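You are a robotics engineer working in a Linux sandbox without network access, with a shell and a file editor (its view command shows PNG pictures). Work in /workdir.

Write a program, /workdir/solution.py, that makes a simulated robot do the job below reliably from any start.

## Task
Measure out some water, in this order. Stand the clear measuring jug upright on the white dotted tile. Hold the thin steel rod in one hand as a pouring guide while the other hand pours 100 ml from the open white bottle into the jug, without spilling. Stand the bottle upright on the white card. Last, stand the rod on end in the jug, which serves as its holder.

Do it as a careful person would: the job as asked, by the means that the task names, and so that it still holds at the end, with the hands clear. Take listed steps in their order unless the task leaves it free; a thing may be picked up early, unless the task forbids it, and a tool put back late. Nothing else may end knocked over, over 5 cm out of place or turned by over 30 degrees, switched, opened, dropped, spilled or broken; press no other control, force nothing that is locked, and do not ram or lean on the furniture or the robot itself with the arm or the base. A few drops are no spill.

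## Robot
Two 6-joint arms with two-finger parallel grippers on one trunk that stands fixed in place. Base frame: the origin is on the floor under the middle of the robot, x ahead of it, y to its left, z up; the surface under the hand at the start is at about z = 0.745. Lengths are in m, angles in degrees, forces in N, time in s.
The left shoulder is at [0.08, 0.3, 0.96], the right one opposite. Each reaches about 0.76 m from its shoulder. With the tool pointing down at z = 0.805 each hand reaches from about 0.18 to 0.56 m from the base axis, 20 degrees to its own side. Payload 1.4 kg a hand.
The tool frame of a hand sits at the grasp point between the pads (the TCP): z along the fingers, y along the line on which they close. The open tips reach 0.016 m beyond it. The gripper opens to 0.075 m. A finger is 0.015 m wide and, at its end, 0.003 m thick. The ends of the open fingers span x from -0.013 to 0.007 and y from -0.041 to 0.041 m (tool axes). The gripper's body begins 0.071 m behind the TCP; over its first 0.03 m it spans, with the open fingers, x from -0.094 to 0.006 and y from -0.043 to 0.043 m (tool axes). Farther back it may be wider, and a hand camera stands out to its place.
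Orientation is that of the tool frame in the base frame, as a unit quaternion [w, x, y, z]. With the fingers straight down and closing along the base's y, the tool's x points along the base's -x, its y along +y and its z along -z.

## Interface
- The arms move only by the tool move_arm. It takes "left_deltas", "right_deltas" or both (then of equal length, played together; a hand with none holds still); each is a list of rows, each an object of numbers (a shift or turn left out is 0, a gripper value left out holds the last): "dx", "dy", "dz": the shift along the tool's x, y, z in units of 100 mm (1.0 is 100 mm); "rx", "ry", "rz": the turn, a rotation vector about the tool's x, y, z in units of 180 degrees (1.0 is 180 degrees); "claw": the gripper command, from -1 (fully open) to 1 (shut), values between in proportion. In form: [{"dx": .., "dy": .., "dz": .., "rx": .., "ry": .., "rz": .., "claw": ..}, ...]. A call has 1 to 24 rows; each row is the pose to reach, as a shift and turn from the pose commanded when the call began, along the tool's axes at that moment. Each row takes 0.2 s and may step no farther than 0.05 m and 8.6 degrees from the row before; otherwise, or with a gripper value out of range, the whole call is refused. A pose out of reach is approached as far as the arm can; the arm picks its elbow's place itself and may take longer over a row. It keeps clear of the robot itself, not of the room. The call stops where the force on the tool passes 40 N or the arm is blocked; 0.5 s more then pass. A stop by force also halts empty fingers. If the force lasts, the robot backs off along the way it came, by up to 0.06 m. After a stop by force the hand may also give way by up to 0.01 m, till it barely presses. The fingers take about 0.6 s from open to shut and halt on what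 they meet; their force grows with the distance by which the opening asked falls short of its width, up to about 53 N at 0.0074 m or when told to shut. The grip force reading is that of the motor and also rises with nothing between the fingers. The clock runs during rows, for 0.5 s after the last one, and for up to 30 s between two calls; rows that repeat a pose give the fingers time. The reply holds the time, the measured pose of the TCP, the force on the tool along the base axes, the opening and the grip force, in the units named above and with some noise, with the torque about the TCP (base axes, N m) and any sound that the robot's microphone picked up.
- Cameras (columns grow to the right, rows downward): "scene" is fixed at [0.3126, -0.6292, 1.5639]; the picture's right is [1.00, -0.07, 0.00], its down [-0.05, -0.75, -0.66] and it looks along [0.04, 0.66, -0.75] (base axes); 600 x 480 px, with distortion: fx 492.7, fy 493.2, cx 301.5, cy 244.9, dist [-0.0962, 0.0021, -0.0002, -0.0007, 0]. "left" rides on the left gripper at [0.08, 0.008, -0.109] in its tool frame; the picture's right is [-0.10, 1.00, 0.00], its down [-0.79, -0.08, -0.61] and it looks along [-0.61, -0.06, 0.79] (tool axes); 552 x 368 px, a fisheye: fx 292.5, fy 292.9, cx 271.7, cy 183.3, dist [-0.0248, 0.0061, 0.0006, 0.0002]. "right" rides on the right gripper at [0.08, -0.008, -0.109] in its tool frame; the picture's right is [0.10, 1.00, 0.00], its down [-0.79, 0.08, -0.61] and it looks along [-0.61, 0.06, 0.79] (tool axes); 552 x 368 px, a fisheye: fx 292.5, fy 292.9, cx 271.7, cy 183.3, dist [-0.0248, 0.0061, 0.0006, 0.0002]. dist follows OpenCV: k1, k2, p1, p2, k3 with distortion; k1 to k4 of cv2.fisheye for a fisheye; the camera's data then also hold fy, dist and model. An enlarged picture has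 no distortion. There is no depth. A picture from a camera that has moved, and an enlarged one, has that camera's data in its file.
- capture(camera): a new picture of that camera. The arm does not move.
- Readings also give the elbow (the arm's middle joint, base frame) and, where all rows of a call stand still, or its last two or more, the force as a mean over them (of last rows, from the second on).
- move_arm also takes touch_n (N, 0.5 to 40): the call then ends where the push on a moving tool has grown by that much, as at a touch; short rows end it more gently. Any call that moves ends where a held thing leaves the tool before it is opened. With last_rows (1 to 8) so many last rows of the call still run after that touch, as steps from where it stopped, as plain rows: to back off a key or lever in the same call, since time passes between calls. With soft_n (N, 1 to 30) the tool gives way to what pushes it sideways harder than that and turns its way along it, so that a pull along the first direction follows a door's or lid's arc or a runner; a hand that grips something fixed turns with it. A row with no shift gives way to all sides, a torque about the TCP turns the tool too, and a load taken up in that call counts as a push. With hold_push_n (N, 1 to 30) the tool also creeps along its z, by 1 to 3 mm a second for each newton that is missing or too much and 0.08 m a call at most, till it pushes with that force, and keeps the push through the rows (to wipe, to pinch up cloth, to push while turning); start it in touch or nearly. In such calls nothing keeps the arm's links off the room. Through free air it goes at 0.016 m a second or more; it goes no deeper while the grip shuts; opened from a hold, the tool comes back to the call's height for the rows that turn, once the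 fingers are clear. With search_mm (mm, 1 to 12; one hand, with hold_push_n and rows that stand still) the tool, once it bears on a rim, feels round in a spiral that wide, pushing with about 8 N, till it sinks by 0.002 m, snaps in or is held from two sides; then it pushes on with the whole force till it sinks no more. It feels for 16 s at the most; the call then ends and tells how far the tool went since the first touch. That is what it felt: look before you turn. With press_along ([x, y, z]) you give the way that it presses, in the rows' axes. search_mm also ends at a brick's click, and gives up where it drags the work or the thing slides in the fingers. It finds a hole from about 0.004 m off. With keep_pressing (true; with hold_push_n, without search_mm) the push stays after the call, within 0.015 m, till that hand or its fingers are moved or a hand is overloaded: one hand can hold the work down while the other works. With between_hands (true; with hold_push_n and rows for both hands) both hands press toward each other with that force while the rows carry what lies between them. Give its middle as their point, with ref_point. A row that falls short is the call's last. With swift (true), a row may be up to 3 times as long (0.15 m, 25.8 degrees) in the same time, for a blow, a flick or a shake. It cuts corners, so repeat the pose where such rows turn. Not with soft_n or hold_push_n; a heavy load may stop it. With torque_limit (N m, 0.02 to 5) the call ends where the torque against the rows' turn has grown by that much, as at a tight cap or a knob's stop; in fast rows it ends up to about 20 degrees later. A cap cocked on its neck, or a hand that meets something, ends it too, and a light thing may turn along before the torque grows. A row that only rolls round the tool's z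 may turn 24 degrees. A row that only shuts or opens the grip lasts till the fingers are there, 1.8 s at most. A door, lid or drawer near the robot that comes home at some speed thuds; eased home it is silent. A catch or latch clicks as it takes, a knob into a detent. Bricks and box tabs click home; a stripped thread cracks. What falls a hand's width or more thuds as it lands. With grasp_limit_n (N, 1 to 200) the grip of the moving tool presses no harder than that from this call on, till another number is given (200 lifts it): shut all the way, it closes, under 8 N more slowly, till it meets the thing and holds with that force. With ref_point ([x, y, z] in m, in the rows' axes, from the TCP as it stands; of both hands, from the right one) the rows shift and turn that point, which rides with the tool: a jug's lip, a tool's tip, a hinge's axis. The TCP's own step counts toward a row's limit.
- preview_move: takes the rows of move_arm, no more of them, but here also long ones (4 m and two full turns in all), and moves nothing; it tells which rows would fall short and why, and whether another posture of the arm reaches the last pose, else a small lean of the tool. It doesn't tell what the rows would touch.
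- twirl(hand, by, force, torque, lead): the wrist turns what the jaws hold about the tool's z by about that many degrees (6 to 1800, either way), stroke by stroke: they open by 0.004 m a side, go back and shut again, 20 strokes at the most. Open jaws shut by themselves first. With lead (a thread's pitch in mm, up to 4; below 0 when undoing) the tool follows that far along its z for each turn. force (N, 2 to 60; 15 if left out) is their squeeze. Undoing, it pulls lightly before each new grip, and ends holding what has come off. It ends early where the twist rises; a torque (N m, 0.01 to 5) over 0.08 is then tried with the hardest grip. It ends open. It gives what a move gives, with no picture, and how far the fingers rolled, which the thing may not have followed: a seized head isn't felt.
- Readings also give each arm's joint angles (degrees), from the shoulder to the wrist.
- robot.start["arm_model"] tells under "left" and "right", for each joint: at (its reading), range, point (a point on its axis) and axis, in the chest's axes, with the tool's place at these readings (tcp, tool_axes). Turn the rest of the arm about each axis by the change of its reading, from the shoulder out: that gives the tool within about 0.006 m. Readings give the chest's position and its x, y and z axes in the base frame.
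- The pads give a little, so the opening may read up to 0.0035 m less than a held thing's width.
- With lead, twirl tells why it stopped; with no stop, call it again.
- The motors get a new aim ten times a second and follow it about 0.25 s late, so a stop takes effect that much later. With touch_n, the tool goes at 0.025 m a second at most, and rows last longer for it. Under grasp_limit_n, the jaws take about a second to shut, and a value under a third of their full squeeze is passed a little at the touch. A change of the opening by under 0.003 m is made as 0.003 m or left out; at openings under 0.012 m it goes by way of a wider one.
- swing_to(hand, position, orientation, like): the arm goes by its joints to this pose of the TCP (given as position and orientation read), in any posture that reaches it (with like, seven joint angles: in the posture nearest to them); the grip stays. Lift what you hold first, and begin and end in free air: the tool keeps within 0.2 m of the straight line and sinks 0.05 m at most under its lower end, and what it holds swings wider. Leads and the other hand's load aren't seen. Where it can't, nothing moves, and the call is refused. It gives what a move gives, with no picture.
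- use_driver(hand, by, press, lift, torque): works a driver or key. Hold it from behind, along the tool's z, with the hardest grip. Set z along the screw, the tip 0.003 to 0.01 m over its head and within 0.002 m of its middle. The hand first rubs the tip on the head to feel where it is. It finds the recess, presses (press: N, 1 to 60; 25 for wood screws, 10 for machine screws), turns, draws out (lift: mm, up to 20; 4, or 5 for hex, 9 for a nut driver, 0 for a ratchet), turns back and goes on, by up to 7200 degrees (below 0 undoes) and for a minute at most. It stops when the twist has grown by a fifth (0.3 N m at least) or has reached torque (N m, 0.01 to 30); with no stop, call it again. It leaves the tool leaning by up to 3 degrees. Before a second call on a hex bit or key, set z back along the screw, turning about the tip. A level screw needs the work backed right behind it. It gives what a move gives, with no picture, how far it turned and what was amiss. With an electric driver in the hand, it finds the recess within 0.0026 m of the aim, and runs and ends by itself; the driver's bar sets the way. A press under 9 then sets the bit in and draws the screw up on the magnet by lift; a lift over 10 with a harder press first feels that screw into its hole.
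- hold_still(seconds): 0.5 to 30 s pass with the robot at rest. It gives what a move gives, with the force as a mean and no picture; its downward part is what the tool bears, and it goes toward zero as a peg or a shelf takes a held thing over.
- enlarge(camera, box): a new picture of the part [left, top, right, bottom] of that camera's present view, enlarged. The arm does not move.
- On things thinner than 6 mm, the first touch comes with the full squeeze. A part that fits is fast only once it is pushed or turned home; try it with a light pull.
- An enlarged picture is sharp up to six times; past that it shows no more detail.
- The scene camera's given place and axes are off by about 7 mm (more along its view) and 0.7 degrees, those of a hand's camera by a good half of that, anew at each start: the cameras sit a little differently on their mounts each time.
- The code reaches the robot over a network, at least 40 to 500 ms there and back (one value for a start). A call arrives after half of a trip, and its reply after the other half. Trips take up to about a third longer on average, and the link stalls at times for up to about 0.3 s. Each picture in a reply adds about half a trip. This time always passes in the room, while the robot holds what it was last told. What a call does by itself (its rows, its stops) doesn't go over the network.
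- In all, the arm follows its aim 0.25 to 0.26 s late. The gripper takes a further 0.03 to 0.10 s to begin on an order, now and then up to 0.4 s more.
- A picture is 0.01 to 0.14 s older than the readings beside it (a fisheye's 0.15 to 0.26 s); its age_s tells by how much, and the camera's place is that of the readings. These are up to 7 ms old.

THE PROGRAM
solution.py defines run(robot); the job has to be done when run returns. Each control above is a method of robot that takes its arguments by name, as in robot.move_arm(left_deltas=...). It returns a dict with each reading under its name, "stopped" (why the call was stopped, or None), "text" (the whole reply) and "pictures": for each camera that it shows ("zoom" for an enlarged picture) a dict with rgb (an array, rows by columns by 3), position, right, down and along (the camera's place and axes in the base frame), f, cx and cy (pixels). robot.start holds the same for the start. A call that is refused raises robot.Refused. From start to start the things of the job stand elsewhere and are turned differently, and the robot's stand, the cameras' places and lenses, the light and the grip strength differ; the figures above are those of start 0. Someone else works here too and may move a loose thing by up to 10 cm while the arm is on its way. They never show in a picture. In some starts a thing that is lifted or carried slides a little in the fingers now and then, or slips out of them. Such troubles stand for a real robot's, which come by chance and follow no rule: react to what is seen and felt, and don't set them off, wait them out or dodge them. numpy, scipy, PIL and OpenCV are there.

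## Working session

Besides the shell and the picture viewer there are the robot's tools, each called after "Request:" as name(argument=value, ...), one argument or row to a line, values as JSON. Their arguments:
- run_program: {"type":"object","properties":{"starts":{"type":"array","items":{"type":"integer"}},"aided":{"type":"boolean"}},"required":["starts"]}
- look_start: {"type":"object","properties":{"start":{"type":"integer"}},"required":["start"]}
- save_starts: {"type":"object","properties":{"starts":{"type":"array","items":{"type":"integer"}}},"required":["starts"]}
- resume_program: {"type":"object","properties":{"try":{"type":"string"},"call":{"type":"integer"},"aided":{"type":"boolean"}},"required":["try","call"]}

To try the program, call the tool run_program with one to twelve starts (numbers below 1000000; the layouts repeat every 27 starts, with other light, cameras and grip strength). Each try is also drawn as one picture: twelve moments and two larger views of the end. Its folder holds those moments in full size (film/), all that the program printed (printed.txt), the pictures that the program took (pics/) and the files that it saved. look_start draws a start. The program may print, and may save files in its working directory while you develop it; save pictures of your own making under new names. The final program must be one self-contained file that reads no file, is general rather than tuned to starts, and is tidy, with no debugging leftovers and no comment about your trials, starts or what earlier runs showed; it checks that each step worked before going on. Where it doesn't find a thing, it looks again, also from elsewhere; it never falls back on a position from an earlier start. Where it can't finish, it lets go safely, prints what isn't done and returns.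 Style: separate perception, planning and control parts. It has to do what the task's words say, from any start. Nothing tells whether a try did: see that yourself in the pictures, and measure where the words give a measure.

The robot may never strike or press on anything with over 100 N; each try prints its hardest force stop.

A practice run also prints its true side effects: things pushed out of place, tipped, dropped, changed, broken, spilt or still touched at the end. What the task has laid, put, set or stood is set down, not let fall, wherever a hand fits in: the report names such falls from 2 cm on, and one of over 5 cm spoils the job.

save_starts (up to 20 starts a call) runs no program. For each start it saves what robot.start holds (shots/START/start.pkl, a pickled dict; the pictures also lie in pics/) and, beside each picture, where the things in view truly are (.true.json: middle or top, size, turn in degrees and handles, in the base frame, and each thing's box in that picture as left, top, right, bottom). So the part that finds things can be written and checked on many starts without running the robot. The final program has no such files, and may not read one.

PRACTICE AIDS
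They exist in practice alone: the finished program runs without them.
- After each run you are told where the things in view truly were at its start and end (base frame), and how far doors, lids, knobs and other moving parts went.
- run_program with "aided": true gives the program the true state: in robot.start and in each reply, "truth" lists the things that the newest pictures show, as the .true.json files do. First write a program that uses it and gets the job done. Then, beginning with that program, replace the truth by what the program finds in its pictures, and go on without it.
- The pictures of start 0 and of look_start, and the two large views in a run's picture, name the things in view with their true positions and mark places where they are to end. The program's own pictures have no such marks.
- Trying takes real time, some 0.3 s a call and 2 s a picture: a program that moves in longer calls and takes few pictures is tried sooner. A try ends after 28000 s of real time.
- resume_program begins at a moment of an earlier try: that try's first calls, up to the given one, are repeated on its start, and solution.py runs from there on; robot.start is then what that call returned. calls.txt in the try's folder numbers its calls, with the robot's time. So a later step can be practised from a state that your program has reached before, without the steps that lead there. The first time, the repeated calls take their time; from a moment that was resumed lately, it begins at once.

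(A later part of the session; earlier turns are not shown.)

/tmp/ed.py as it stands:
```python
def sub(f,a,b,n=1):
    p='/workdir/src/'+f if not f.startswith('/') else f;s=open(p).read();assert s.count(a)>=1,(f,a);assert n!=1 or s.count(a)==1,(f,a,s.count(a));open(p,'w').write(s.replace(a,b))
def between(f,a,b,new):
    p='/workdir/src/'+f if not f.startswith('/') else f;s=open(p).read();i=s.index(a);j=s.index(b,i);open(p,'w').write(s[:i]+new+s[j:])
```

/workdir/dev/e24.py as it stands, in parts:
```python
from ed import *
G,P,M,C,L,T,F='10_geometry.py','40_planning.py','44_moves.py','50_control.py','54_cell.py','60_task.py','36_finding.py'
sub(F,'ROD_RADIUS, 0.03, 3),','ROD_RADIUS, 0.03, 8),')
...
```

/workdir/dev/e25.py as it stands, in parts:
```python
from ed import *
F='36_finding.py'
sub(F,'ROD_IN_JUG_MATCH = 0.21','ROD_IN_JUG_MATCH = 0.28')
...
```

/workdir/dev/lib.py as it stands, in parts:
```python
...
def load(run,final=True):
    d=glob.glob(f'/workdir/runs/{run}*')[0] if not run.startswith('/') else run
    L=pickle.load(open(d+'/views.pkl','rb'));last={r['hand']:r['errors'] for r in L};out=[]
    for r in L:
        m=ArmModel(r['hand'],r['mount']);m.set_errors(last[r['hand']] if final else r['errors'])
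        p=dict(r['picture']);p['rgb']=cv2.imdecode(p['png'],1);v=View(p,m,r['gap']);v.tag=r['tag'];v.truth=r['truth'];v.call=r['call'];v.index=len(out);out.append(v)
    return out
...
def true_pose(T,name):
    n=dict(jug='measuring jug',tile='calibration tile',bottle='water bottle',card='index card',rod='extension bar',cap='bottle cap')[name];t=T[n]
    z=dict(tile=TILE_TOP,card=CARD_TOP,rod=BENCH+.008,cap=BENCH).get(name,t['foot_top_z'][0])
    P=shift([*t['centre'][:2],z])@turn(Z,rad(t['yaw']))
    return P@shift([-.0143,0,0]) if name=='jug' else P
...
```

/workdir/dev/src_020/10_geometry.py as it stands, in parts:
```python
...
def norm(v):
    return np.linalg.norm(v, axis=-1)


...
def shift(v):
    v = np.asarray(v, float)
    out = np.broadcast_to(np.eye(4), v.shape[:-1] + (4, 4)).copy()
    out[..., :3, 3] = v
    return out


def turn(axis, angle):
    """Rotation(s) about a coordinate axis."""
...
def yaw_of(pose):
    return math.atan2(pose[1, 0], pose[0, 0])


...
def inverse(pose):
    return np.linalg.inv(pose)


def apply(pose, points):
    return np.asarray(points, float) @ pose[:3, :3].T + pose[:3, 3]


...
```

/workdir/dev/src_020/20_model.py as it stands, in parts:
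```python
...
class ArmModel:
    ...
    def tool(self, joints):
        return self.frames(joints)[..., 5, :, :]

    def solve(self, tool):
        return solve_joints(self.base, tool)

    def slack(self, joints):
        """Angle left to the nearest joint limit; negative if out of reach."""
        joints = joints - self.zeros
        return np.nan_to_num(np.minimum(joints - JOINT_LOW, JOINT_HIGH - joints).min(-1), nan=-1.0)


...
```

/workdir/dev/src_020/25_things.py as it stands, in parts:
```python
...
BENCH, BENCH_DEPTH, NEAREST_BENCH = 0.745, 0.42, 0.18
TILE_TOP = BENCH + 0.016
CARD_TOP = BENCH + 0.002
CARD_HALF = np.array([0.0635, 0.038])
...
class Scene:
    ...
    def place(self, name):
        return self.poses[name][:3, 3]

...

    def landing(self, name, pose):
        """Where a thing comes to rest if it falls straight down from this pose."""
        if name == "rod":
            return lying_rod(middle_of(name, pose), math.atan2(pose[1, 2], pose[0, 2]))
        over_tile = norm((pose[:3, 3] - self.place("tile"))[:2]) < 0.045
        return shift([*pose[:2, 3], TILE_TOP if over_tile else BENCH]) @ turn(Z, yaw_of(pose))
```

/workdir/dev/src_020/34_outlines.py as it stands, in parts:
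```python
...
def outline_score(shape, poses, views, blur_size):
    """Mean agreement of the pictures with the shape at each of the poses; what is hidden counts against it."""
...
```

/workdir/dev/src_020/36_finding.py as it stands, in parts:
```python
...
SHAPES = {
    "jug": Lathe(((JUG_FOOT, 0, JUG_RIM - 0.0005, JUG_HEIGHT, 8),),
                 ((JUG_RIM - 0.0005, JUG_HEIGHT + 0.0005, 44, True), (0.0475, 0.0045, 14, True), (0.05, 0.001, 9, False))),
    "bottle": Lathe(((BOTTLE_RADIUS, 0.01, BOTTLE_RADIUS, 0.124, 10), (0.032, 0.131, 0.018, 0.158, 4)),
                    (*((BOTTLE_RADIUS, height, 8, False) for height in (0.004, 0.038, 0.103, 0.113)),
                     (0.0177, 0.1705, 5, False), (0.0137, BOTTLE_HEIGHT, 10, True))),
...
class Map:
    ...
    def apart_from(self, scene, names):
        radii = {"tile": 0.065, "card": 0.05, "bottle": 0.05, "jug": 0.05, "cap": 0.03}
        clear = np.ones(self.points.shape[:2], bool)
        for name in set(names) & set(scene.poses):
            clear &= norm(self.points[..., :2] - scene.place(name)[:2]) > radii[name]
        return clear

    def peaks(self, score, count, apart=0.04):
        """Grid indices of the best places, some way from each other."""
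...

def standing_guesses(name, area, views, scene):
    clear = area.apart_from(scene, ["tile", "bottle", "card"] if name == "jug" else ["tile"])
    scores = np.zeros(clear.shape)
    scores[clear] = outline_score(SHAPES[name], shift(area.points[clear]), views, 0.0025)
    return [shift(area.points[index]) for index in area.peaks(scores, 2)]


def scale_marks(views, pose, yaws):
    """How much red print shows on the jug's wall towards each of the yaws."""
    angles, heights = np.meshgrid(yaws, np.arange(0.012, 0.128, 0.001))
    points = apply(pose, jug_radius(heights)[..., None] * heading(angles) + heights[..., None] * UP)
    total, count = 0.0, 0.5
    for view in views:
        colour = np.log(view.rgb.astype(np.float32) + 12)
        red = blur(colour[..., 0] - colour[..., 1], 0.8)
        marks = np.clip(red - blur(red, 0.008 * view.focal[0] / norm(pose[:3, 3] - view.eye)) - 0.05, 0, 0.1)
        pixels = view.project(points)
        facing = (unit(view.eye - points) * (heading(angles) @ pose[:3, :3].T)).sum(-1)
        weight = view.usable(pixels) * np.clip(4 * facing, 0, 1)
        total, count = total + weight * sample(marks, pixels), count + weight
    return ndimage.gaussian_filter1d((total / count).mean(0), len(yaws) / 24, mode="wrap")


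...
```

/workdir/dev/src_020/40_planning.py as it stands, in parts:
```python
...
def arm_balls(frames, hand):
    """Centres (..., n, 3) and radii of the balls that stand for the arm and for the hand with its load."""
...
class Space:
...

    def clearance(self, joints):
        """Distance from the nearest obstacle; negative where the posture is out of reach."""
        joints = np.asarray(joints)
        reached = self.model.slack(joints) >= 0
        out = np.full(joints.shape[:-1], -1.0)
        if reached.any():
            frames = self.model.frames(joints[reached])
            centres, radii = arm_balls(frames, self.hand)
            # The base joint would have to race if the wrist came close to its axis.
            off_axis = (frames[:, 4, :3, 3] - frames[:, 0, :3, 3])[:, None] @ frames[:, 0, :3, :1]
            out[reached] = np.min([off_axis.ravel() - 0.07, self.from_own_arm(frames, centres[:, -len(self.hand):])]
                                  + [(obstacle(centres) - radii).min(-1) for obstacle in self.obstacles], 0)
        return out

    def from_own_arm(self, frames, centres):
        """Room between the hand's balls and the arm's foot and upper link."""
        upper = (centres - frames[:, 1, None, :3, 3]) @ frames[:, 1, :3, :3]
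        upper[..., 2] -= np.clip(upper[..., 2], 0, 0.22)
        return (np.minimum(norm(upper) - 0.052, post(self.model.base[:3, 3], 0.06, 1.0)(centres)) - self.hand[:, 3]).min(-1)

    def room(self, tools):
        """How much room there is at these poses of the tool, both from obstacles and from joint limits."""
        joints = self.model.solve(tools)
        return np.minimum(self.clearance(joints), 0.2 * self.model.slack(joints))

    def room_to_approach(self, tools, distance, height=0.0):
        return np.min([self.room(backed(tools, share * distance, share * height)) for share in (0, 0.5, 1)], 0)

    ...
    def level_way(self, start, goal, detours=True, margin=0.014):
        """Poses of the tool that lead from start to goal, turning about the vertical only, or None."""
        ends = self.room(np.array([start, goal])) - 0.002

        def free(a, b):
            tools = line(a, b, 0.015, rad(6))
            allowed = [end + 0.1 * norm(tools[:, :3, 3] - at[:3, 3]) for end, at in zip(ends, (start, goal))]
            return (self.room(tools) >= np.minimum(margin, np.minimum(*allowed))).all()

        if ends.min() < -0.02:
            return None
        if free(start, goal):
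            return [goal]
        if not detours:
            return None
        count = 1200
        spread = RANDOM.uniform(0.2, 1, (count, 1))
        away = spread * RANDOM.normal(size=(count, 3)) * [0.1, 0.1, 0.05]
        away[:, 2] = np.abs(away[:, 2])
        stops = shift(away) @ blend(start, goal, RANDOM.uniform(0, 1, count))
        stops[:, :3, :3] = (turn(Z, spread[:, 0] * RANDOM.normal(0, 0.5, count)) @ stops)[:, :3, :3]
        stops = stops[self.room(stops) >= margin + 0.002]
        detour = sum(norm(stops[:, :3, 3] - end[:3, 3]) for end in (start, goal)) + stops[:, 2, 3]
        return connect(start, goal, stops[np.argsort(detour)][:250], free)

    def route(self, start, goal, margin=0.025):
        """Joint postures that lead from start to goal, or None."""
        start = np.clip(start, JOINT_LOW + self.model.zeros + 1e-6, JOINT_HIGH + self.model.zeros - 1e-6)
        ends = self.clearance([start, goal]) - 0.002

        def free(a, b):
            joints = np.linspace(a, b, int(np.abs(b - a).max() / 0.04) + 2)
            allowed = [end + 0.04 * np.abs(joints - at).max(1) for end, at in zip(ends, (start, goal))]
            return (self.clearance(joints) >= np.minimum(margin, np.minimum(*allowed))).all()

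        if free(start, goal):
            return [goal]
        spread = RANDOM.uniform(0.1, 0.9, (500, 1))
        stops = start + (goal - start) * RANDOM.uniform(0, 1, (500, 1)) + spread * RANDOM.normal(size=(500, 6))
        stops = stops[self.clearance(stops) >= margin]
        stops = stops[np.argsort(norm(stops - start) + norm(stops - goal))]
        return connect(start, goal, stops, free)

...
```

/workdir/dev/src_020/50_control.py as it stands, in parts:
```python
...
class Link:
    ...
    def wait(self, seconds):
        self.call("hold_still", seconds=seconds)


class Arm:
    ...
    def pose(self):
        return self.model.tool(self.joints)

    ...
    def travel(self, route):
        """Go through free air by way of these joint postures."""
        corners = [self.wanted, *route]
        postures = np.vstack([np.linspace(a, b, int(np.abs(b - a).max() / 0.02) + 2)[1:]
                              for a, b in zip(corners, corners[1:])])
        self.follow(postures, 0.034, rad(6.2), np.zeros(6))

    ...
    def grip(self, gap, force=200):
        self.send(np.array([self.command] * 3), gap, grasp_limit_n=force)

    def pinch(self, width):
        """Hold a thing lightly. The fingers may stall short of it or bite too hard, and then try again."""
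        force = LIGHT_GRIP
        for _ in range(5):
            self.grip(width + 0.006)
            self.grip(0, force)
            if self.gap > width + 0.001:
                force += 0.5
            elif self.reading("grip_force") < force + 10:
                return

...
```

```bash
cd /workdir && awk '/done stand_jug/{f=1} /done take_rod/{exit} f' runs/020_start29/printed.txt | cut -c1-175; echo ======; awk '/done stand_jug/{f=1} /done take_rod/{exit} f' runs/020_start45/printed.txt | cut -c1-175; echo =====; grep -B6 -A3 "finds no way" runs/020_start34/printed.txt | cut -c1-175
```

```text
[145 t257 v67] == done stand_jug
[153 t265 v72] find rod 4 0.51 err [-4. -1. -2.] yaw 129/129 tilt 91.6/0
[154 t269 v72] grip left (0.03,) 0.0302 0.0 [-6.5, 1.9, -0.2]
[156 t272 v73] find rod 1 0.43 err [ 4. -1. -2.] yaw 131/129 tilt 91.6/0
[156 t272 v73] still there rod True
[160 t280 v73] grip left (0.017,) 0.0173 0.0 [-2.7, -0.4, 2.0]
[161 t281 v73] grip left (0, 1.5) 0.0114 1.7 [1.3, -0.5, 2.0]
[164 t289 v73]   settle left rod [-5, 1, -10] [1, 0, 0]
[165 t290 v73] grip left (0,) 0.0102 53.0 [0.1, -0.2, -2.7]
[175 t310 v78] in hand rod 0.08 change [-10.8  -1.7   1.2] [ 0.5 -5.2 -0.1] err [-14.  10. -81.] yaw 143/146 tilt 29.4/39
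[178 t319 v78] grip left (0, 1.5) 0.0109 4.8 [3.2, 0.9, 0.6]
[180 t326 v78] grip left (0.03,) 0.0299 0.0 [-0.8, -1.8, 1.8]
Trouble in pouring the water along the rod: the rod did not swing into line.
[189 t340 v82] find rod 4 0.51 err [ 1.  1. -2.] yaw 129/129 tilt 91.6/11
[190 t344 v82] grip left (0.03,) 0.0299 0.0 [-3.7, 3.7, 0.4]
[192 t347 v83] find rod 1 0.47 err [ 2.  2. -2.] yaw -52/129 tilt 91.6/11
[192 t347 v83] still there rod True
[196 t355 v83] grip left (0.017,) 0.017 0.0 [0.5, -0.5, 2.5]
[197 t356 v83] grip left (0, 1.5) 0.011 1.3 [-0.8, -0.8, 2.2]
[200 t364 v83]   settle left rod [-5, 2, -10] [0, 0, 1]
[201 t366 v83] grip left (0,) 0.0102 53.2 [-0.3, -0.5, -2.9]
[213 t390 v88] in hand rod 0.05 change [-8.8 -3.  -3.3] [ 1.  -4.2 -0.3] err [-17.  11. -76.] yaw 141/146 tilt 28.2/38
[216 t399 v88] grip left (0, 1.5) 0.0109 4.6 [-4.1, -1.9, 0.1]
[218 t406 v88] grip left (0.03,) 0.0299 0.1 [-0.7, -1.2, 2.2]
Trouble in pouring the water along the rod: the rod did not swing into line.
[227 t420 v92] find rod 4 0.47 err [ 2.  1. -2.] yaw 127/129 tilt 91.6/0
[228 t423 v92] grip left (0.03,) 0.0299 0.0 [-4.2, 3.4, 1.2]
[230 t427 v93] find rod 1 0.46 err [ 4.  5. -2.] yaw 129/129 tilt 91.6/0
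[230 t427 v93] still there rod True
[234 t434 v93] grip left (0.017,) 0.017 0.6 [-0.3, 0.0, 4.3]
[235 t437 v93] grip left (0, 1.5) 0.0109 5.8 [-0.1, -1.3, 2.4]
[238 t444 v93]   settle left rod [-3, 1, -8] [1, 0, 1]
[239 t446 v93] grip left (0,) 0.0101 59.4 [-0.1, -1.0, -2.4]
[249 t464 v98] in hand rod 0.45 change [-4.3 -1.5  1.2] [ 0.3 -2.7 -0.1] err [-2.  1.  1.] yaw 144/144 tilt 27.1/64
======
[157 t242 v75] == done stand_jug
[163 t248 v79] find rod 4 0.51 err [-1. -2. -2.] yaw -50/-48 tilt 91.6/0
[163 t248 v79] rod shift True
[164 t253 v79] grip left (0.03,) 0.03 0.0 [3.5, -1.7, -0.9]
[166 t255 v80] find rod 1 0.51 err [-0.  3. -2.] yaw -51/-48 tilt 91.6/0
[166 t255 v80] still there rod True
[174 t266 v80] grip left (0,) 0.0104 60.0 [-2.6, 0.3, 1.2]
[175 t266 v80]   [stop] move_arm: stopped in row 5 (left hand): the held thing left the tool; the commanded pose is now the measured one [([-24.0, 36.0, 107.0, 40.0, -1.0, 26.
Trouble in pouring the water along the rod: move_arm: stopped in row 5 (left hand): the held thing left the tool; the commanded pose is now the measured one.
[176 t271 v80] grip left (0.03,) 0.03 0.0 [0.1, -0.7, -0.1]
[185 t282 v84] find rod 4 0.50 err [-2. -2.  0.] yaw -43/-41 tilt 91.6/101
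[185 t282 v84] rod shift True
[186 t286 v84] grip left (0.03,) 0.03 0.0 [2.6, -0.7, -0.5]
[188 t290 v85] find rod 1 0.53 err [-2.  1.  0.] yaw -45/-41 tilt 91.6/101
[188 t290 v85] still there rod True
[191 t295 v85] grip left (0,) 0.0102 60.4 [-0.4, 0.0, 1.9]
[193 t297 v85]   [stop] move_arm: stopped in row 3 (left hand): the held thing left the tool; the commanded pose is now the measured one [([-22.0, 34.0, 107.0, 39.0, -1.0, 21.
Trouble in pouring the water along the rod: move_arm: stopped in row 3 (left hand): the held thing left the tool; the commanded pose is now the measured one.
[194 t301 v85] grip left (0.03,) 0.03 0.0 [0.2, -0.1, -0.6]
[203 t312 v89] find rod 4 0.56 err [-2.  0.  0.] yaw -44/-43 tilt 91.6/101
[203 t312 v89] rod shift True
[204 t316 v89] grip left (0.03,) 0.03 0.1 [-4.0, 0.2, -0.4]
[206 t319 v90] find rod 1 0.54 err [-2.  1.  0.] yaw -46/-43 tilt 91.6/101
[206 t319 v90] still there rod True
[210 t325 v90] grip left (0,) 0.0104 59.9 [2.0, 0.3, 2.9]
[212 t328 v90]   settle left rod [-2, 0, -8] [0, -1, -1]
[218 t338 v90] grip left (0.03,) 0.0302 0.1 [1.8, -0.4, 2.2]
[225 t345 v94] find rod 4 0.60 err [-1.  0.  0.] yaw -78/-78 tilt 91.6/101
[226 t348 v94] grip left (0.03,) 0.0302 0.1 [-2.6, 2.2, 0.6]
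[228 t351 v95] find rod 1 0.39 err [-3. -2.  0.] yaw 97/-78 tilt 91.6/101
[228 t351 v95] still there rod True
[235 t361 v95] grip left (0.017,) 0.0172 0.1 [0.1, -2.2, 6.3]
[236 t363 v95] grip left (0, 1.5) 0.0104 22.9 [1.0, -2.2, 4.6]
[237 t365 v95] grip left (0.017,) 0.0174 0.1 [0.0, 0.8, 0.2]
[238 t366 v95] grip left (0, 1.5) 0.0104 22.0 [-1.3, 0.3, -0.2]
[239 t367 v95] grip left (0.017,) 0.0174 0.0 [0.8, 0.0, 0.1]
[240 t369 v95] grip left (0, 1.5) 0.0108 3.4 [-0.3, -0.3, 0.1]
[241 t369 v95]   [stop] move_arm: stopped in row 8 (left hand): the held thing left the tool; the commanded pose is now the measured one [([-14.0, 27.0, 111.0, 44.0, -0.0, 64.
Trouble in pouring the water along the rod: move_arm: stopped in row 8 (left hand): the held thing left the tool; the commanded pose is now the measured one.
[242 t374 v95] grip left (0.03,) 0.03 0.1 [0.0, -0.5, 0.0]
[251 t385 v99] find rod 4 0.46 err [-3.  2.  0.] yaw -78/-77 tilt 91.6/90
[252 t388 v99] grip left (0.03,) 0.03 0.1 [-3.3, 2.7, 0.4]
[254 t392 v100] find rod 1 0.41 err [-2. -3.  0.] yaw 105/-77 tilt 91.6/90
[254 t392 v100] still there rod True
[261 t402 v100] grip left (0.017,) 0.0172 2.0 [-1.3, -0.5, 5.8]
[262 t408 v100] grip left (0, 1.5) 0.0172 1.2 [-1.1, -0.3, 5.5]
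[263 t411 v100] grip left (0.017,) 0.0172 0.0 [0.8, -0.1, 0.4]
[264 t412 v100] grip left (0, 2.0) 0.011 4.8 [-0.1, 0.0, 0.0]
[267 t419 v100]   settle left rod [1, 0, -6] [-1, 0, -2]
[268 t420 v100] grip left (0,) 0.0104 51.0 [3.8, -1.0, -3.2]
[280 t444 v105] in hand rod 0.40 change [12.3  1.4  3.1] [-0.6  5.7  0.2] err [-0.  1. -2.] yaw 147/139 tilt 18.3/93
=====
[191 t410 v78] grip left (0,) 0.0105 54.2 [1.2, 0.0, -3.1]
[205 t444 v83] in hand rod 0.46 change [10.6 -1.  -0.2] [ 0.3  4.4 -0.1] err [ 0. -0.  2.] yaw 144/146 tilt 19.6/111
[205 t444 v83] == done take_rod
[211 t456 v87] find card 4 0.79 err [ 1. -2.  1.] yaw 87/87 tilt 0.0/0
[217 t467 v91] find bottle 4 0.69 err [-0. -1.  0.] yaw 0/-82 tilt 0.0/0
[218 t474 v91] grip right (0.075,) 0.0751 0.1 [3.7, -1.3, 1.0]
Trouble in pouring the water along the rod: the right arm finds no way.
[219 t478 v91] grip left (0,) 0.0105 53.8 [0.6, 0.2, -0.7]
[226 t490 v95] find card 4 0.83 err [ 1. -0.  1.] yaw 87/87 tilt 0.0/0
[232 t502 v99] find bottle 4 0.69 err [-0. -1.  0.] yaw 0/-82 tilt 0.0/0
```

```bash
cd /workdir/dev && cat > q33.py <<'E'
from lib import *
d='/workdir/runs/'+sys.argv[1]
L=pickle.load(open(d+'/views.pkl','rb'))
ims=[]
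for i in map(int,sys.argv[2:]):
    im=cv2.imdecode(L[i]['picture']['png'],1)[:,:,::-1];s=400/im.shape[0];im=cv2.resize(im,None,fx=s,fy=s,interpolation=cv2.INTER_AREA).copy()
    im=np.clip(im*(110/np.median(im)),0,255).astype(np.uint8)
    cv2.putText(im,str(i),(4,14),0,.5,(0,255,255));ims.append(im)
    t=L[i]['truth'].get('extension bar');print(i,L[i]['call'],t and (t['centre'],t['yaw'],t['tilt'],t.get('call')))
rows=[];row=[]
for im in ims:
    if sum(x.shape[1] for x in row)+im.shape[1]>1600: rows.append(row);row=[]
    row.append(im)
rows.append(row)
cv2.imwrite('a.png',np.vstack([np.pad(np.hstack(r),((0,0),(0,1600-sum(x.shape[1] for x in r)),(0,0))) for r in rows]))
E
python3 q33.py 020_start29 73 75 77 78 85 87 95 97
```

```text
73 156 ([0.493, 0.323, 0.754], 129.0, 0, 156)
75 170 ([0.297, 0.245, 1.103], 146.0, 39, 170)
77 173 ([0.297, 0.245, 1.103], 146.0, 39, 173)
78 175 ([0.297, 0.245, 1.103], 146.0, 39, 175)
85 206 ([0.297, 0.245, 1.101], 146.0, 38, 206)
87 210 ([0.297, 0.245, 1.101], 146.0, 38, 210)
95 244 ([0.283, 0.254, 1.019], 145.0, 64, 244)
97 247 ([0.282, 0.254, 1.019], 145.0, 64, 247)
```

View /workdir/dev/a.png

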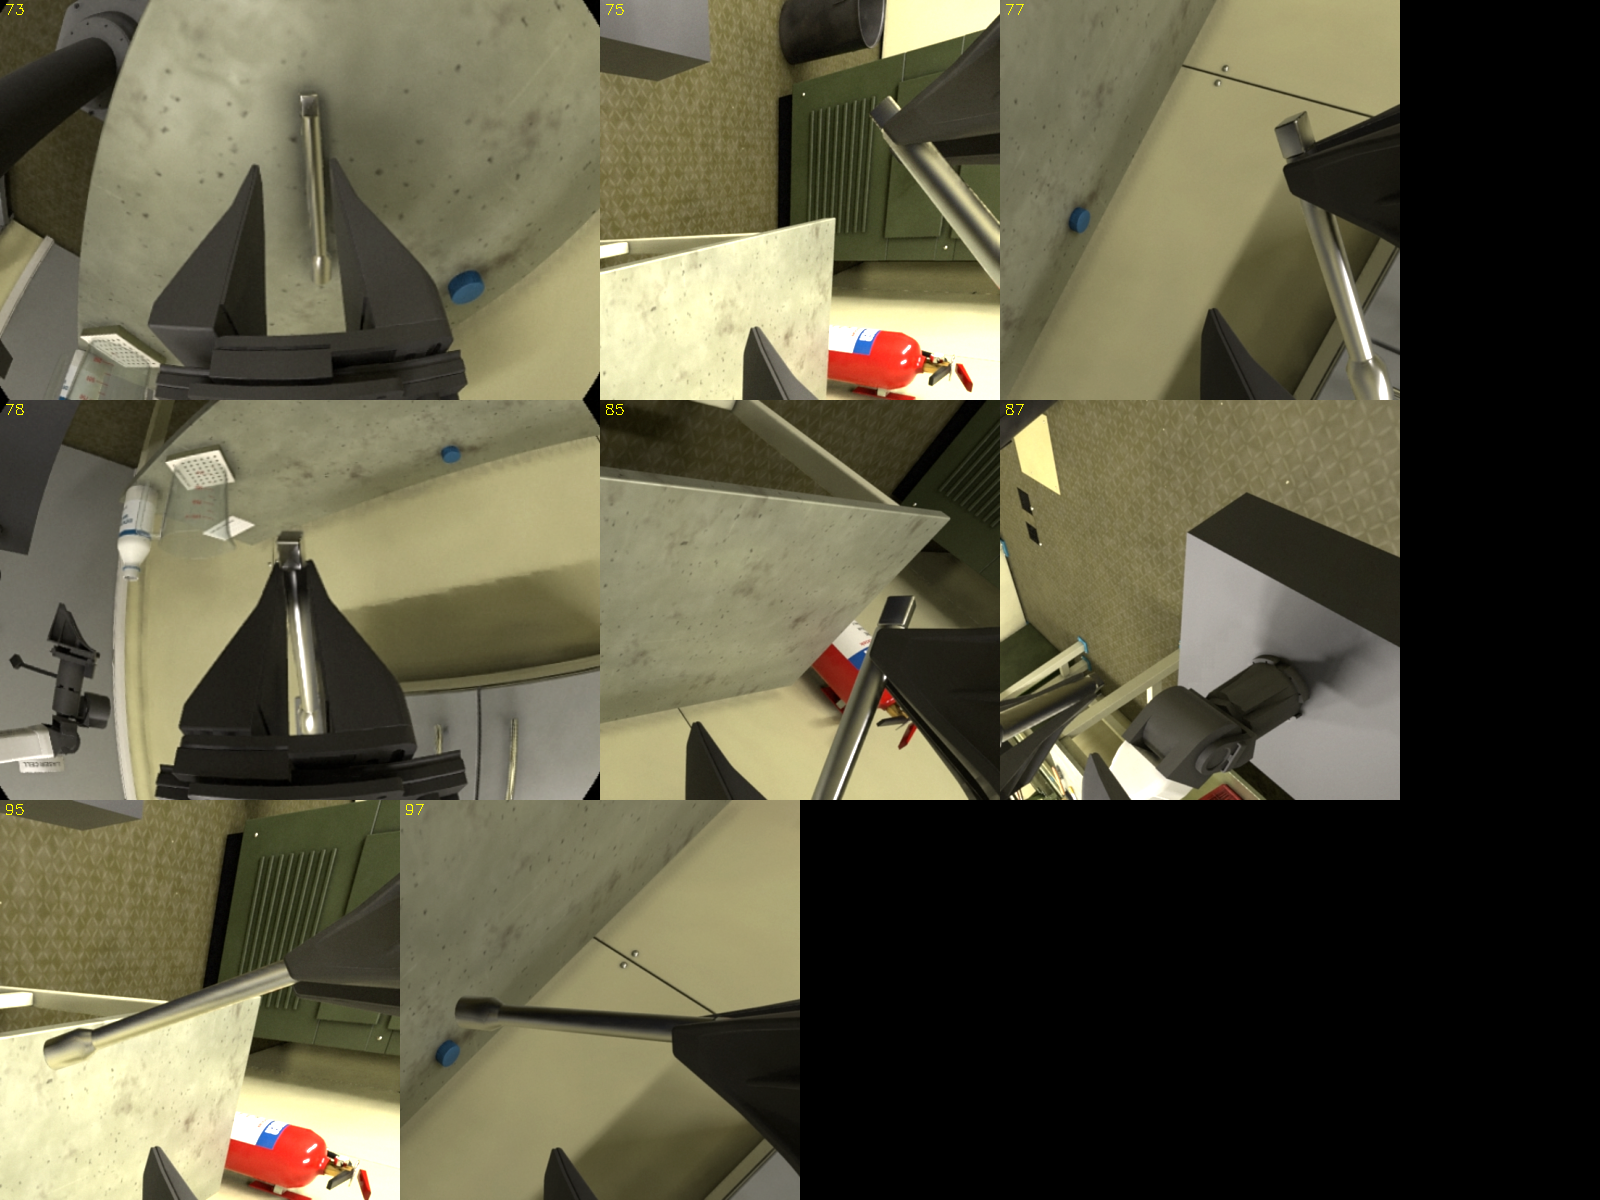

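```bash
cd /workdir && for f in runs/01[4-9]*/printed.txt runs/020*/printed.txt; do awk -v f=$(basename $(dirname $f)) '/grip left \(0, [12]/{g=$0; n=1; next} n==1 && /grip left \(0,\)/{n=2; next} n==2 && /in hand rod/{split(g,a,")"); print f, a[2], "->", $7, $0~/tilt/ ? $NF : ""; n=0} /left the tool/&&n==1&&/stop\]/{split(g,a,")"); print f,a[2],"LEFT";n=0} /grip left \(0.0[23]/{n=0}' $f; done | cut -c1-120
```

```text
014_start0  0.011 5.7 [1.2, 0.6, 3.3] -> 0.43 52.0/80
014_start1  0.0109 6.5 [0.6, -0.7, 2.5] -> 0.56 51.5/39
014_start15  0.0106 24.7 [-1.5, 1.6, 4.9] -> 0.32 73.7/98
014_start15  0.011 6.2 [-0.7, -0.3, 2.3] -> 0.42 51.7/130
014_start21  0.011 2.1 [-0.5, 0.1, 1.8] -> 0.49 50.3/39
014_start4  0.011 5.7 [0.9, -0.7, 3.7] -> 0.46 44.0/40
014_start8  0.0109 5.1 [2.0, 0.1, 3.9] -> 0.52 49.2/42
019_start30  0.0108 6.3 [2.1, -0.7, 3.5] -> 0.48 26.9/65
019_start32  0.011 5.4 [-0.9, 0.3, 1.7] -> 0.43 21.1/112
019_start38  0.0109 5.7 [-3.8, 1.8, 2.3] -> 0.43 19.3/111
020_start29  0.0114 1.7 [1.3, -0.5, 2.0] -> 0.08 29.4/39
020_start29  0.011 1.3 [-0.8, -0.8, 2.2] -> 0.05 28.2/38
020_start29  0.0109 5.8 [-0.1, -1.3, 2.4] -> 0.45 27.1/64
020_start34  0.0146 1.6 [-1.5, -0.5, 5.8] -> 0.46 19.6/111
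020_start36  0.0109 2.1 [0.9, -0.7, 2.4] -> 0.48 16.6/108
020_start39  0.0109 4.5 [-1.5, 1.1, 1.9] -> 0.39 26.1/65
020_start41  0.0108 6.2 [0.1, -0.5, 3.0] -> 0.37 26.5/90
020_start45  0.0108 3.4 [-0.3, -0.3, 0.1] LEFT
020_start45  0.011 4.8 [-0.1, 0.0, 0.0] -> 0.40 18.3/93
020_start48  0.0107 5.2 [1.4, 1.0, 4.5] -> 0.42 18.8/112
```

```bash
cd /workdir/dev && tail -4 ../runs/020_start39/printed.txt | cut -c1-150; python3 - <<'E'
import pickle,cv2,numpy as np
ims=[]
for run in ('020_start39','020_start48','020_start41'):
    L=pickle.load(open(f'/workdir/runs/{run}/views.pkl','rb'))
    Z=[r for r in L if r['picture'].get('model')!='fisheye'][-3:]
    ims.append(np.hstack([np.clip(im*(120/np.median(im)),0,255).astype(np.uint8) for im in [cv2.imdecode(r['picture']['png'],1)[:,:,::-1] for r in Z]]))
cv2.imwrite('a.png',np.vstack(ims[:2]))
E
```

```text
[499 t789 v205] rod in jug 0.42 err [-2.  1. -0.] yaw 145/143 tilt 14.9/77
[499 t789 v205] == done stand_rod
The jug holds about 98 ml.
real time 1739 cpu 75 calls 511 pictures 206 MB 515
```

View /workdir/dev/a.png

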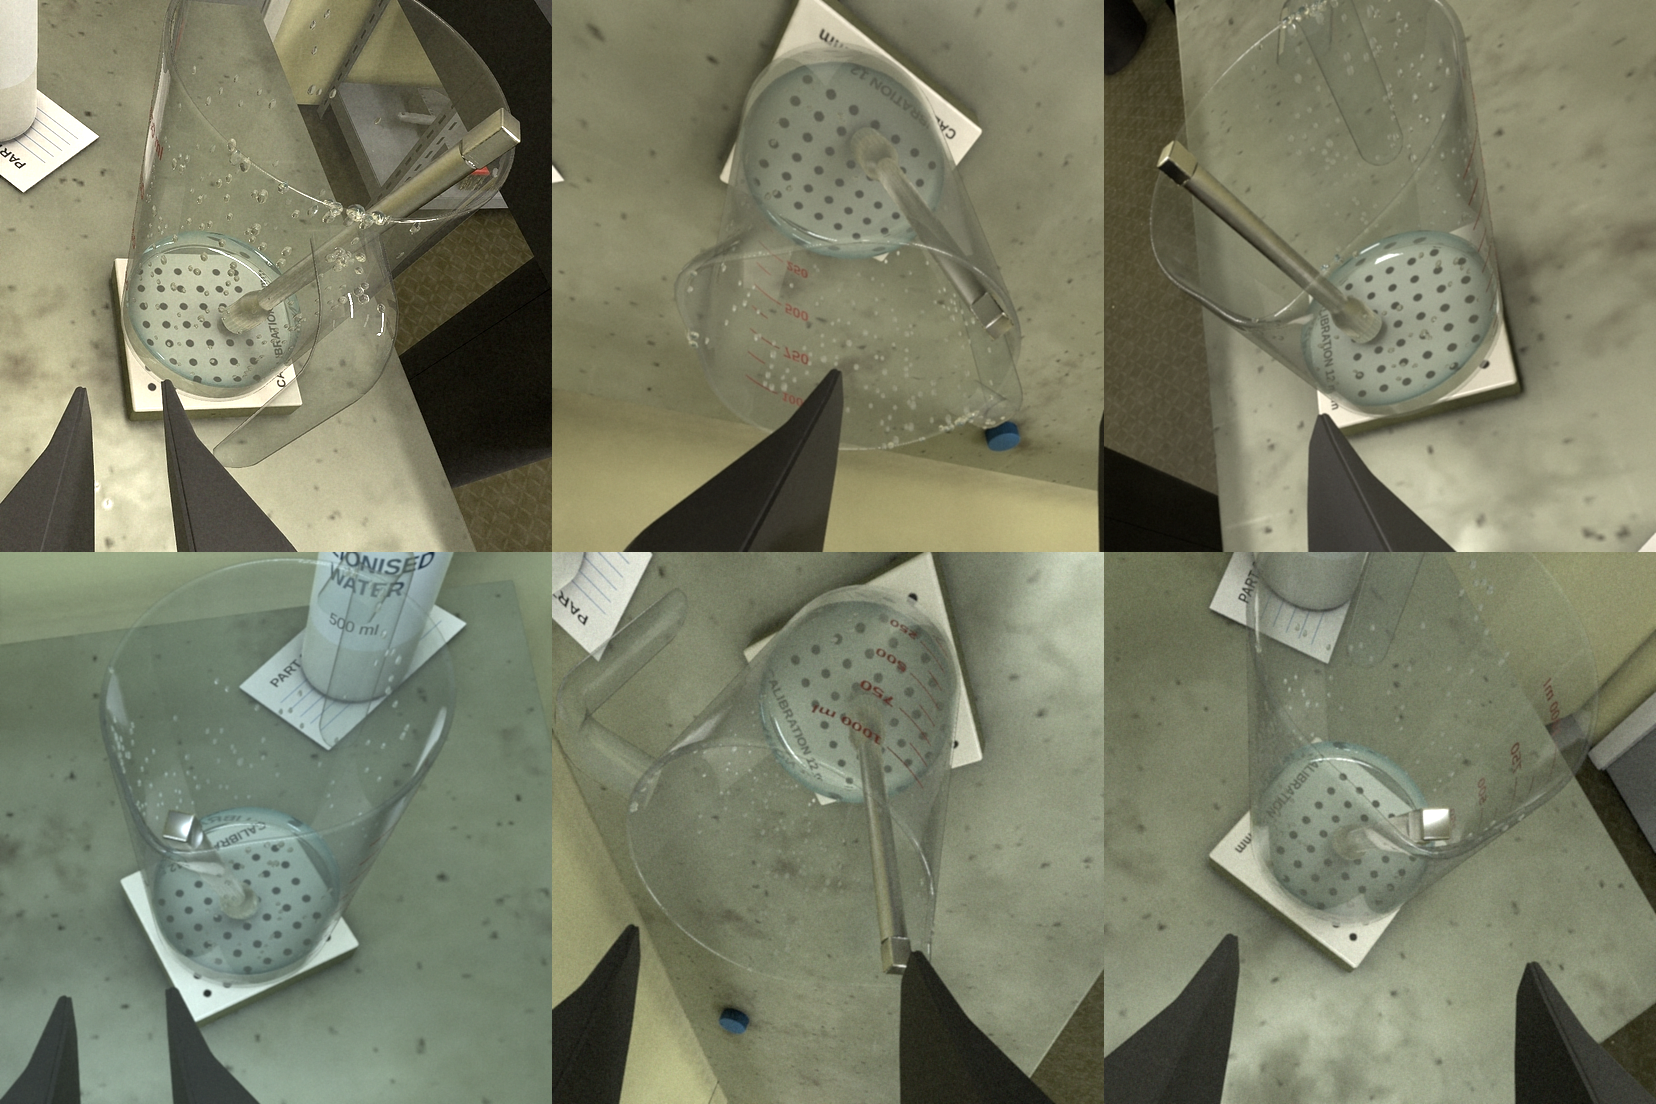

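```bash
cd /workdir/dev && cat > e26.py <<'E'
from ed import *
# per-obstacle allowances
between('40_planning.py','    def clearance(self, joints):','    def from_own_arm','''    def distances(self, joints):
        """Distance from each obstacle, along the last axis; negative where the posture is out of reach."""
        joints = np.asarray(joints)
        reached = self.model.slack(joints) >= 0
        out = np.full((*joints.shape[:-1], len(self.obstacles) + 2), -1.0)
        if reached.any():
            frames = self.model.frames(joints[reached])
            centres, radii = arm_balls(frames, self.hand)
            # The base joint would have to race if the wrist came close to its axis.
            off_axis = (frames[:, 4, :3, 3] - frames[:, 0, :3, 3])[:, None] @ frames[:, 0, :3, :1]
            out[reached] = np.stack([off_axis.ravel() - 0.07, self.from_own_arm(frames, centres[:, -len(self.hand):])]
                                    + [(obstacle(centres) - radii).min(-1) for obstacle in self.obstacles], -1)
        return out

    def clearance(self, joints):
        return self.distances(joints).min(-1)

''')
between('40_planning.py','    def room(self, tools):','    def room_to_approach','''    def rooms(self, tools):
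        """How much room each obstacle and the joints' limits leave at these poses of the tool."""
        joints = self.model.solve(tools)
        return np.concatenate([self.distances(joints), 0.2 * self.model.slack(joints)[..., None]], -1)

    def room(self, tools):
        return self.rooms(tools).min(-1)

''')
sub('40_planning.py','''        ends = self.room(np.array([start, goal])) - 0.002
''','''        ends = self.rooms(np.array([start, goal])) - 0.002
''')
sub('40_planning.py','''            allowed = [end + 0.1 * norm(tools[:, :3, 3] - at[:3, 3]) for end, at in zip(ends, (start, goal))]
            return (self.room(tools) >= np.minimum(margin, np.minimum(*allowed))).all()''','''            allowed = [end + 0.1 * norm(tools[:, None, :3, 3] - at[:3, 3]) for end, at in zip(ends, (start, goal))]
            return (self.rooms(tools) >= np.minimum(margin, np.minimum(*allowed))).all()''')
sub('40_planning.py','''        ends = self.clearance([start, goal]) - 0.002
''','''        ends = self.distances([start, goal]) - 0.002
''')
sub('40_planning.py','''            allowed = [end + 0.04 * np.abs(joints - at).max(1) for end, at in zip(ends, (start, goal))]
            return (self.clearance(joints) >= np.minimum(margin, np.minimum(*allowed))).all()''','''            allowed = [end + 0.04 * np.abs(joints - at).max(1, keepdims=True) for end, at in zip(ends, (start, goal))]
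            return (self.distances(joints) >= np.minimum(margin, np.minimum(*allowed))).all()''')
sub('40_planning.py','''        spread = RANDOM.uniform(0.1, 0.9, (500, 1))
        stops = start + (goal - start) * RANDOM.uniform(0, 1, (500, 1)) + spread * RANDOM.normal(size=(500, 6))
''','''        spread, share = RANDOM.uniform(0.25, 0.95, (800, 1)) ** 2, RANDOM.beta(0.5, 0.5, (800, 1))
        stops = start + (goal - start) * share + spread * RANDOM.normal(size=(800, 6))
''')
sub('50_control.py','corners = [self.wanted, *route]','corners = [self.wanted + self.trim, *route]')
sub('50_control.py','''            self.grip(0, force)
            if self.gap''','''            self.grip(0, force)
            self.link.wait(1.5)
            if self.gap''')
# the jug may stand on the tile
sub('25_things.py','''        over_tile = norm((pose[:3, 3] - self.place("tile"))[:2]) < 0.045
        return shift([*pose[:2, 3], TILE_TOP if over_tile else BENCH]) @ turn(Z, yaw_of(pose))''','''        return shift(self.ground(pose[:3, 3])) @ turn(Z, yaw_of(pose))''')
sub('25_things.py','''    def landing(self, name, pose):''','''    def ground(self, points):
        """The points of the bench or the tile that lie under these."""
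        over_tile = np.abs(apply(inverse(self["tile"]), points)[..., :2]).max(-1, keepdims=True) < TILE_HALF
        return np.concatenate([points[..., :2], np.where(over_tile, TILE_TOP, BENCH)], -1)

    def landing(self, name, pose):''')
sub('25_things.py','TILE_TOP = BENCH + 0.016\n','TILE_TOP, TILE_HALF = BENCH + 0.016, 0.0495\n')
between('36_finding.py','def standing_guesses','def scale_marks','''def standing_guesses(name, area, views, scene):
    clear = area.apart_from(scene, ["bottle", "card"] if name == "jug" else ["tile"])
    places, scores = scene.ground(area.points), np.zeros(clear.shape)
    scores[clear] = outline_score(SHAPES[name], shift(places[clear]), views, 0.0025)
    return [shift(places[index]) for index in area.peaks(scores, 3 if name == "jug" else 2)]


''')
E
python3 e26.py; cat q22.py | head -30; cat plan4.py | head -50; cat sets.py
```

```text
from sets import *
for run,W,sc,P in surveys():
    o=[]
    for n in ('bottle','card','rod','jug'):
        p,m=find(n,W,sc);sc.poses[n]=p;o+=[f'{n} {m:.2f} {apart(n,p,P[n])*1e3:.0f}']
    print(run,len(W),*o,f"yaw {np.degrees(wrap(yaw_of(jug_turn(W,p))-yaw_of(P['jug']))):.0f}",flush=True)
from plan3 import *
def arm_ob(h,tool,gap,name=None,ih=None):
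    s=Space(M[h],hand_balls(gap),[]);s=loaded(s,name,ih) if name else s
    return s.as_obstacle(M[h].solve(tool))
def whole(sc):
    t=time.time();out=[]
    J={h:plan_jug_grasp(sp(h,sc,['jug']),sc['jug'],sc.place('tile')) for h in SIDES}
    if not any(J.values()): return ['JUG FAIL']
    h=max(J,key=lambda h:J[h][0]+.3*(h=='left') if J[h] else 0);g=J[h][1];Q=plan_set_down(sp(h,sc,['jug']),'jug',inverse(g),raised(sc["jug"],LIFT["jug"])@g,sc.place('tile'))
    if Q is None: return ['JUGWAY FAIL']
    sc.poses['jug']=Q[1]@inverse(g);out+=[h[0]]
    S=sp('left',sc,['rod']);R=plan_rod_raising(S,sc['rod'])
    if R is None:
        Q=plan_rod_shift(S,sc);out+=['shift', 'FAIL' if Q is None else f'{norm(difference(Q[0],Q[1])[1]):.2f}']
    del sc.poses['rod']
    S=sp('right',sc,['bottle']);Ts=bottle_grasps(S,sc['bottle'],sc.place('card'))
    if not Ts: return out+['GRASP FAIL']
    bp=sc.poses.pop('bottle');dots=apply(sc.dots(),TILE_DOTS);dots=dots[norm(dots-sc.place('jug'))<.04]
    best=None
    for k,T in enumerate(Ts):
        P=guided_pours(sp('left',sc,[],False),sp('right',sc,[],False),sc['jug'],inverse(T)@bp,ROD_IN_LINE,dots)
        if best is None or len(P)>len(best[1]): best=(T,P,k)
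        if len(P)>=3: break
    T,P,k=best;out+=[f'grasp#{k} {np.degrees(math.asin(-T[2,2])):.0f} {"up" if T[2,0]>0 else "dn"} n{len(P)}']
    if not P: return out+['POUR FAIL']
    pour,b2,G=P[0];rod=G@ROD_IN_LINE;out+=[f'bearing {np.degrees(pour.bearing):.0f} slant {np.degrees(tilt_of(rod)):.0f}']
    L=loaded(sp('left',sc,[],False),'rod',ROD_IN_LINE);out+=[f'entry {L.room(line(G,backed(G,ROD_ENTRY))).min():.3f}']
    S=loaded(sp('right',sc,[],False),'bottle',b2).with_obstacles(arm_ob('left',backed(G,ROD_ENTRY),.011,'rod',ROD_IN_LINE))
    up=pour.bottle(0.)@inverse(b2);w=S.level_way(raised(T,CARRY),up);out+=['way',len(w) if w else 'FAIL']
    Q=plan_set_down(S,'bottle',b2,up,sc.place('card'));out+=['card',f'{Q[0]:.1f} {len(Q[2])}' if Q else 'FAIL']
    sc.poses['bottle']=shift(sc.place('card'))
    Q=plan_rod_rest(sp('left',sc),sc['jug'],ROD_IN_LINE)
    if Q is None: out+=['rest FAIL']
    else:
        a,r=np.array(Q)@ROD_IN_LINE;top=apply(r,[0,0,.143]);out+=[f'rest lean {np.degrees(tilt_of(r)):.0f}/{np.degrees(tilt_of(a)):.0f} gap {JUG_RIM-ROD_RADIUS-norm((top-sc.place("jug"))[:2]):.3f}']
    return out+[f'{time.time()-t:.1f}s']
if __name__=='__main__':
  for s in (map(int,sys.argv[1:]) if len(sys.argv)>1 else range(27)): print(s,*whole(scene_of(s)),flush=True)
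from lib import *
import re
def sets(name,counts,runs='01[2-9]*'):
    for d in sorted(glob.glob('/workdir/runs/'+runs)):
        if not os.path.exists(d+'/views.pkl'): continue
        txt=open(d+'/printed.txt').read();m=re.search(r'tile \[\s*(\S+)\s+(\S+)',txt)
        F=[(int(a),int(b)) for a,b in re.findall(r'v(\d+)\] find %s (\d+) '%name,txt) if int(b) in counts]
        if not m or not F: continue
        off=np.array([float(m[1]),float(m[2]),0]);L=pickle.load(open(d+'/views.pkl','rb'))
        for n,c in F:
            W=[]
            for i in range(n-c+1,n+1):
                r=L[i];mo=ArmModel(r['hand'],r['mount']);mo.set_errors(r['errors']);p=dict(r['picture']);p['rgb']=cv2.imdecode(p['png'],1);v=View(p,mo,r['gap']);v.index=i;W.append(v)
            if not r.get('scene') or not r['truth'] or 'tile' not in r['scene']: continue
            T=r['truth'];P=shift(off)@true_pose(T,name)
            yield d.split('/')[-1],n,W,Scene(r['edge'],dict(r['scene'])),P,T
def surveys(runs='01[2-9]*'):
    for d in sorted(glob.glob('/workdir/runs/'+runs)):
        if not os.path.exists(d+'/views.pkl'): continue
        txt=open(d+'/printed.txt').read();m=re.search(r'tile \[\s*(\S+)\s+(\S+)',txt)
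        L=pickle.load(open(d+'/views.pkl','rb'));k=next((i for i,r in enumerate(L) if r['errors'].any()),None)
        if not m or k is None or not L[k].get('scene') or not L[k]['truth']: continue
        off=np.array([float(m[1]),float(m[2]),0]);E={r['hand']:r['errors'] for r in L if r['errors'].any()};W=[]
        if len(E)<2: continue
        for r in L[:k]:
            if r['picture'].get('model')!='fisheye': continue
            mo=ArmModel(r['hand'],r['mount']);mo.set_errors(E[r['hand']]);p=dict(r['picture']);p['rgb']=cv2.imdecode(p['png'],1);W.append(View(p,mo,r['gap']))
        T=L[k-1]['truth'];yield d.split('/')[-1],W,Scene(L[k]['edge'],{'tile':L[k]['scene']['tile']}),{n:shift(off)@true_pose(T,n) for n in ('jug','bottle','card','rod')}
```

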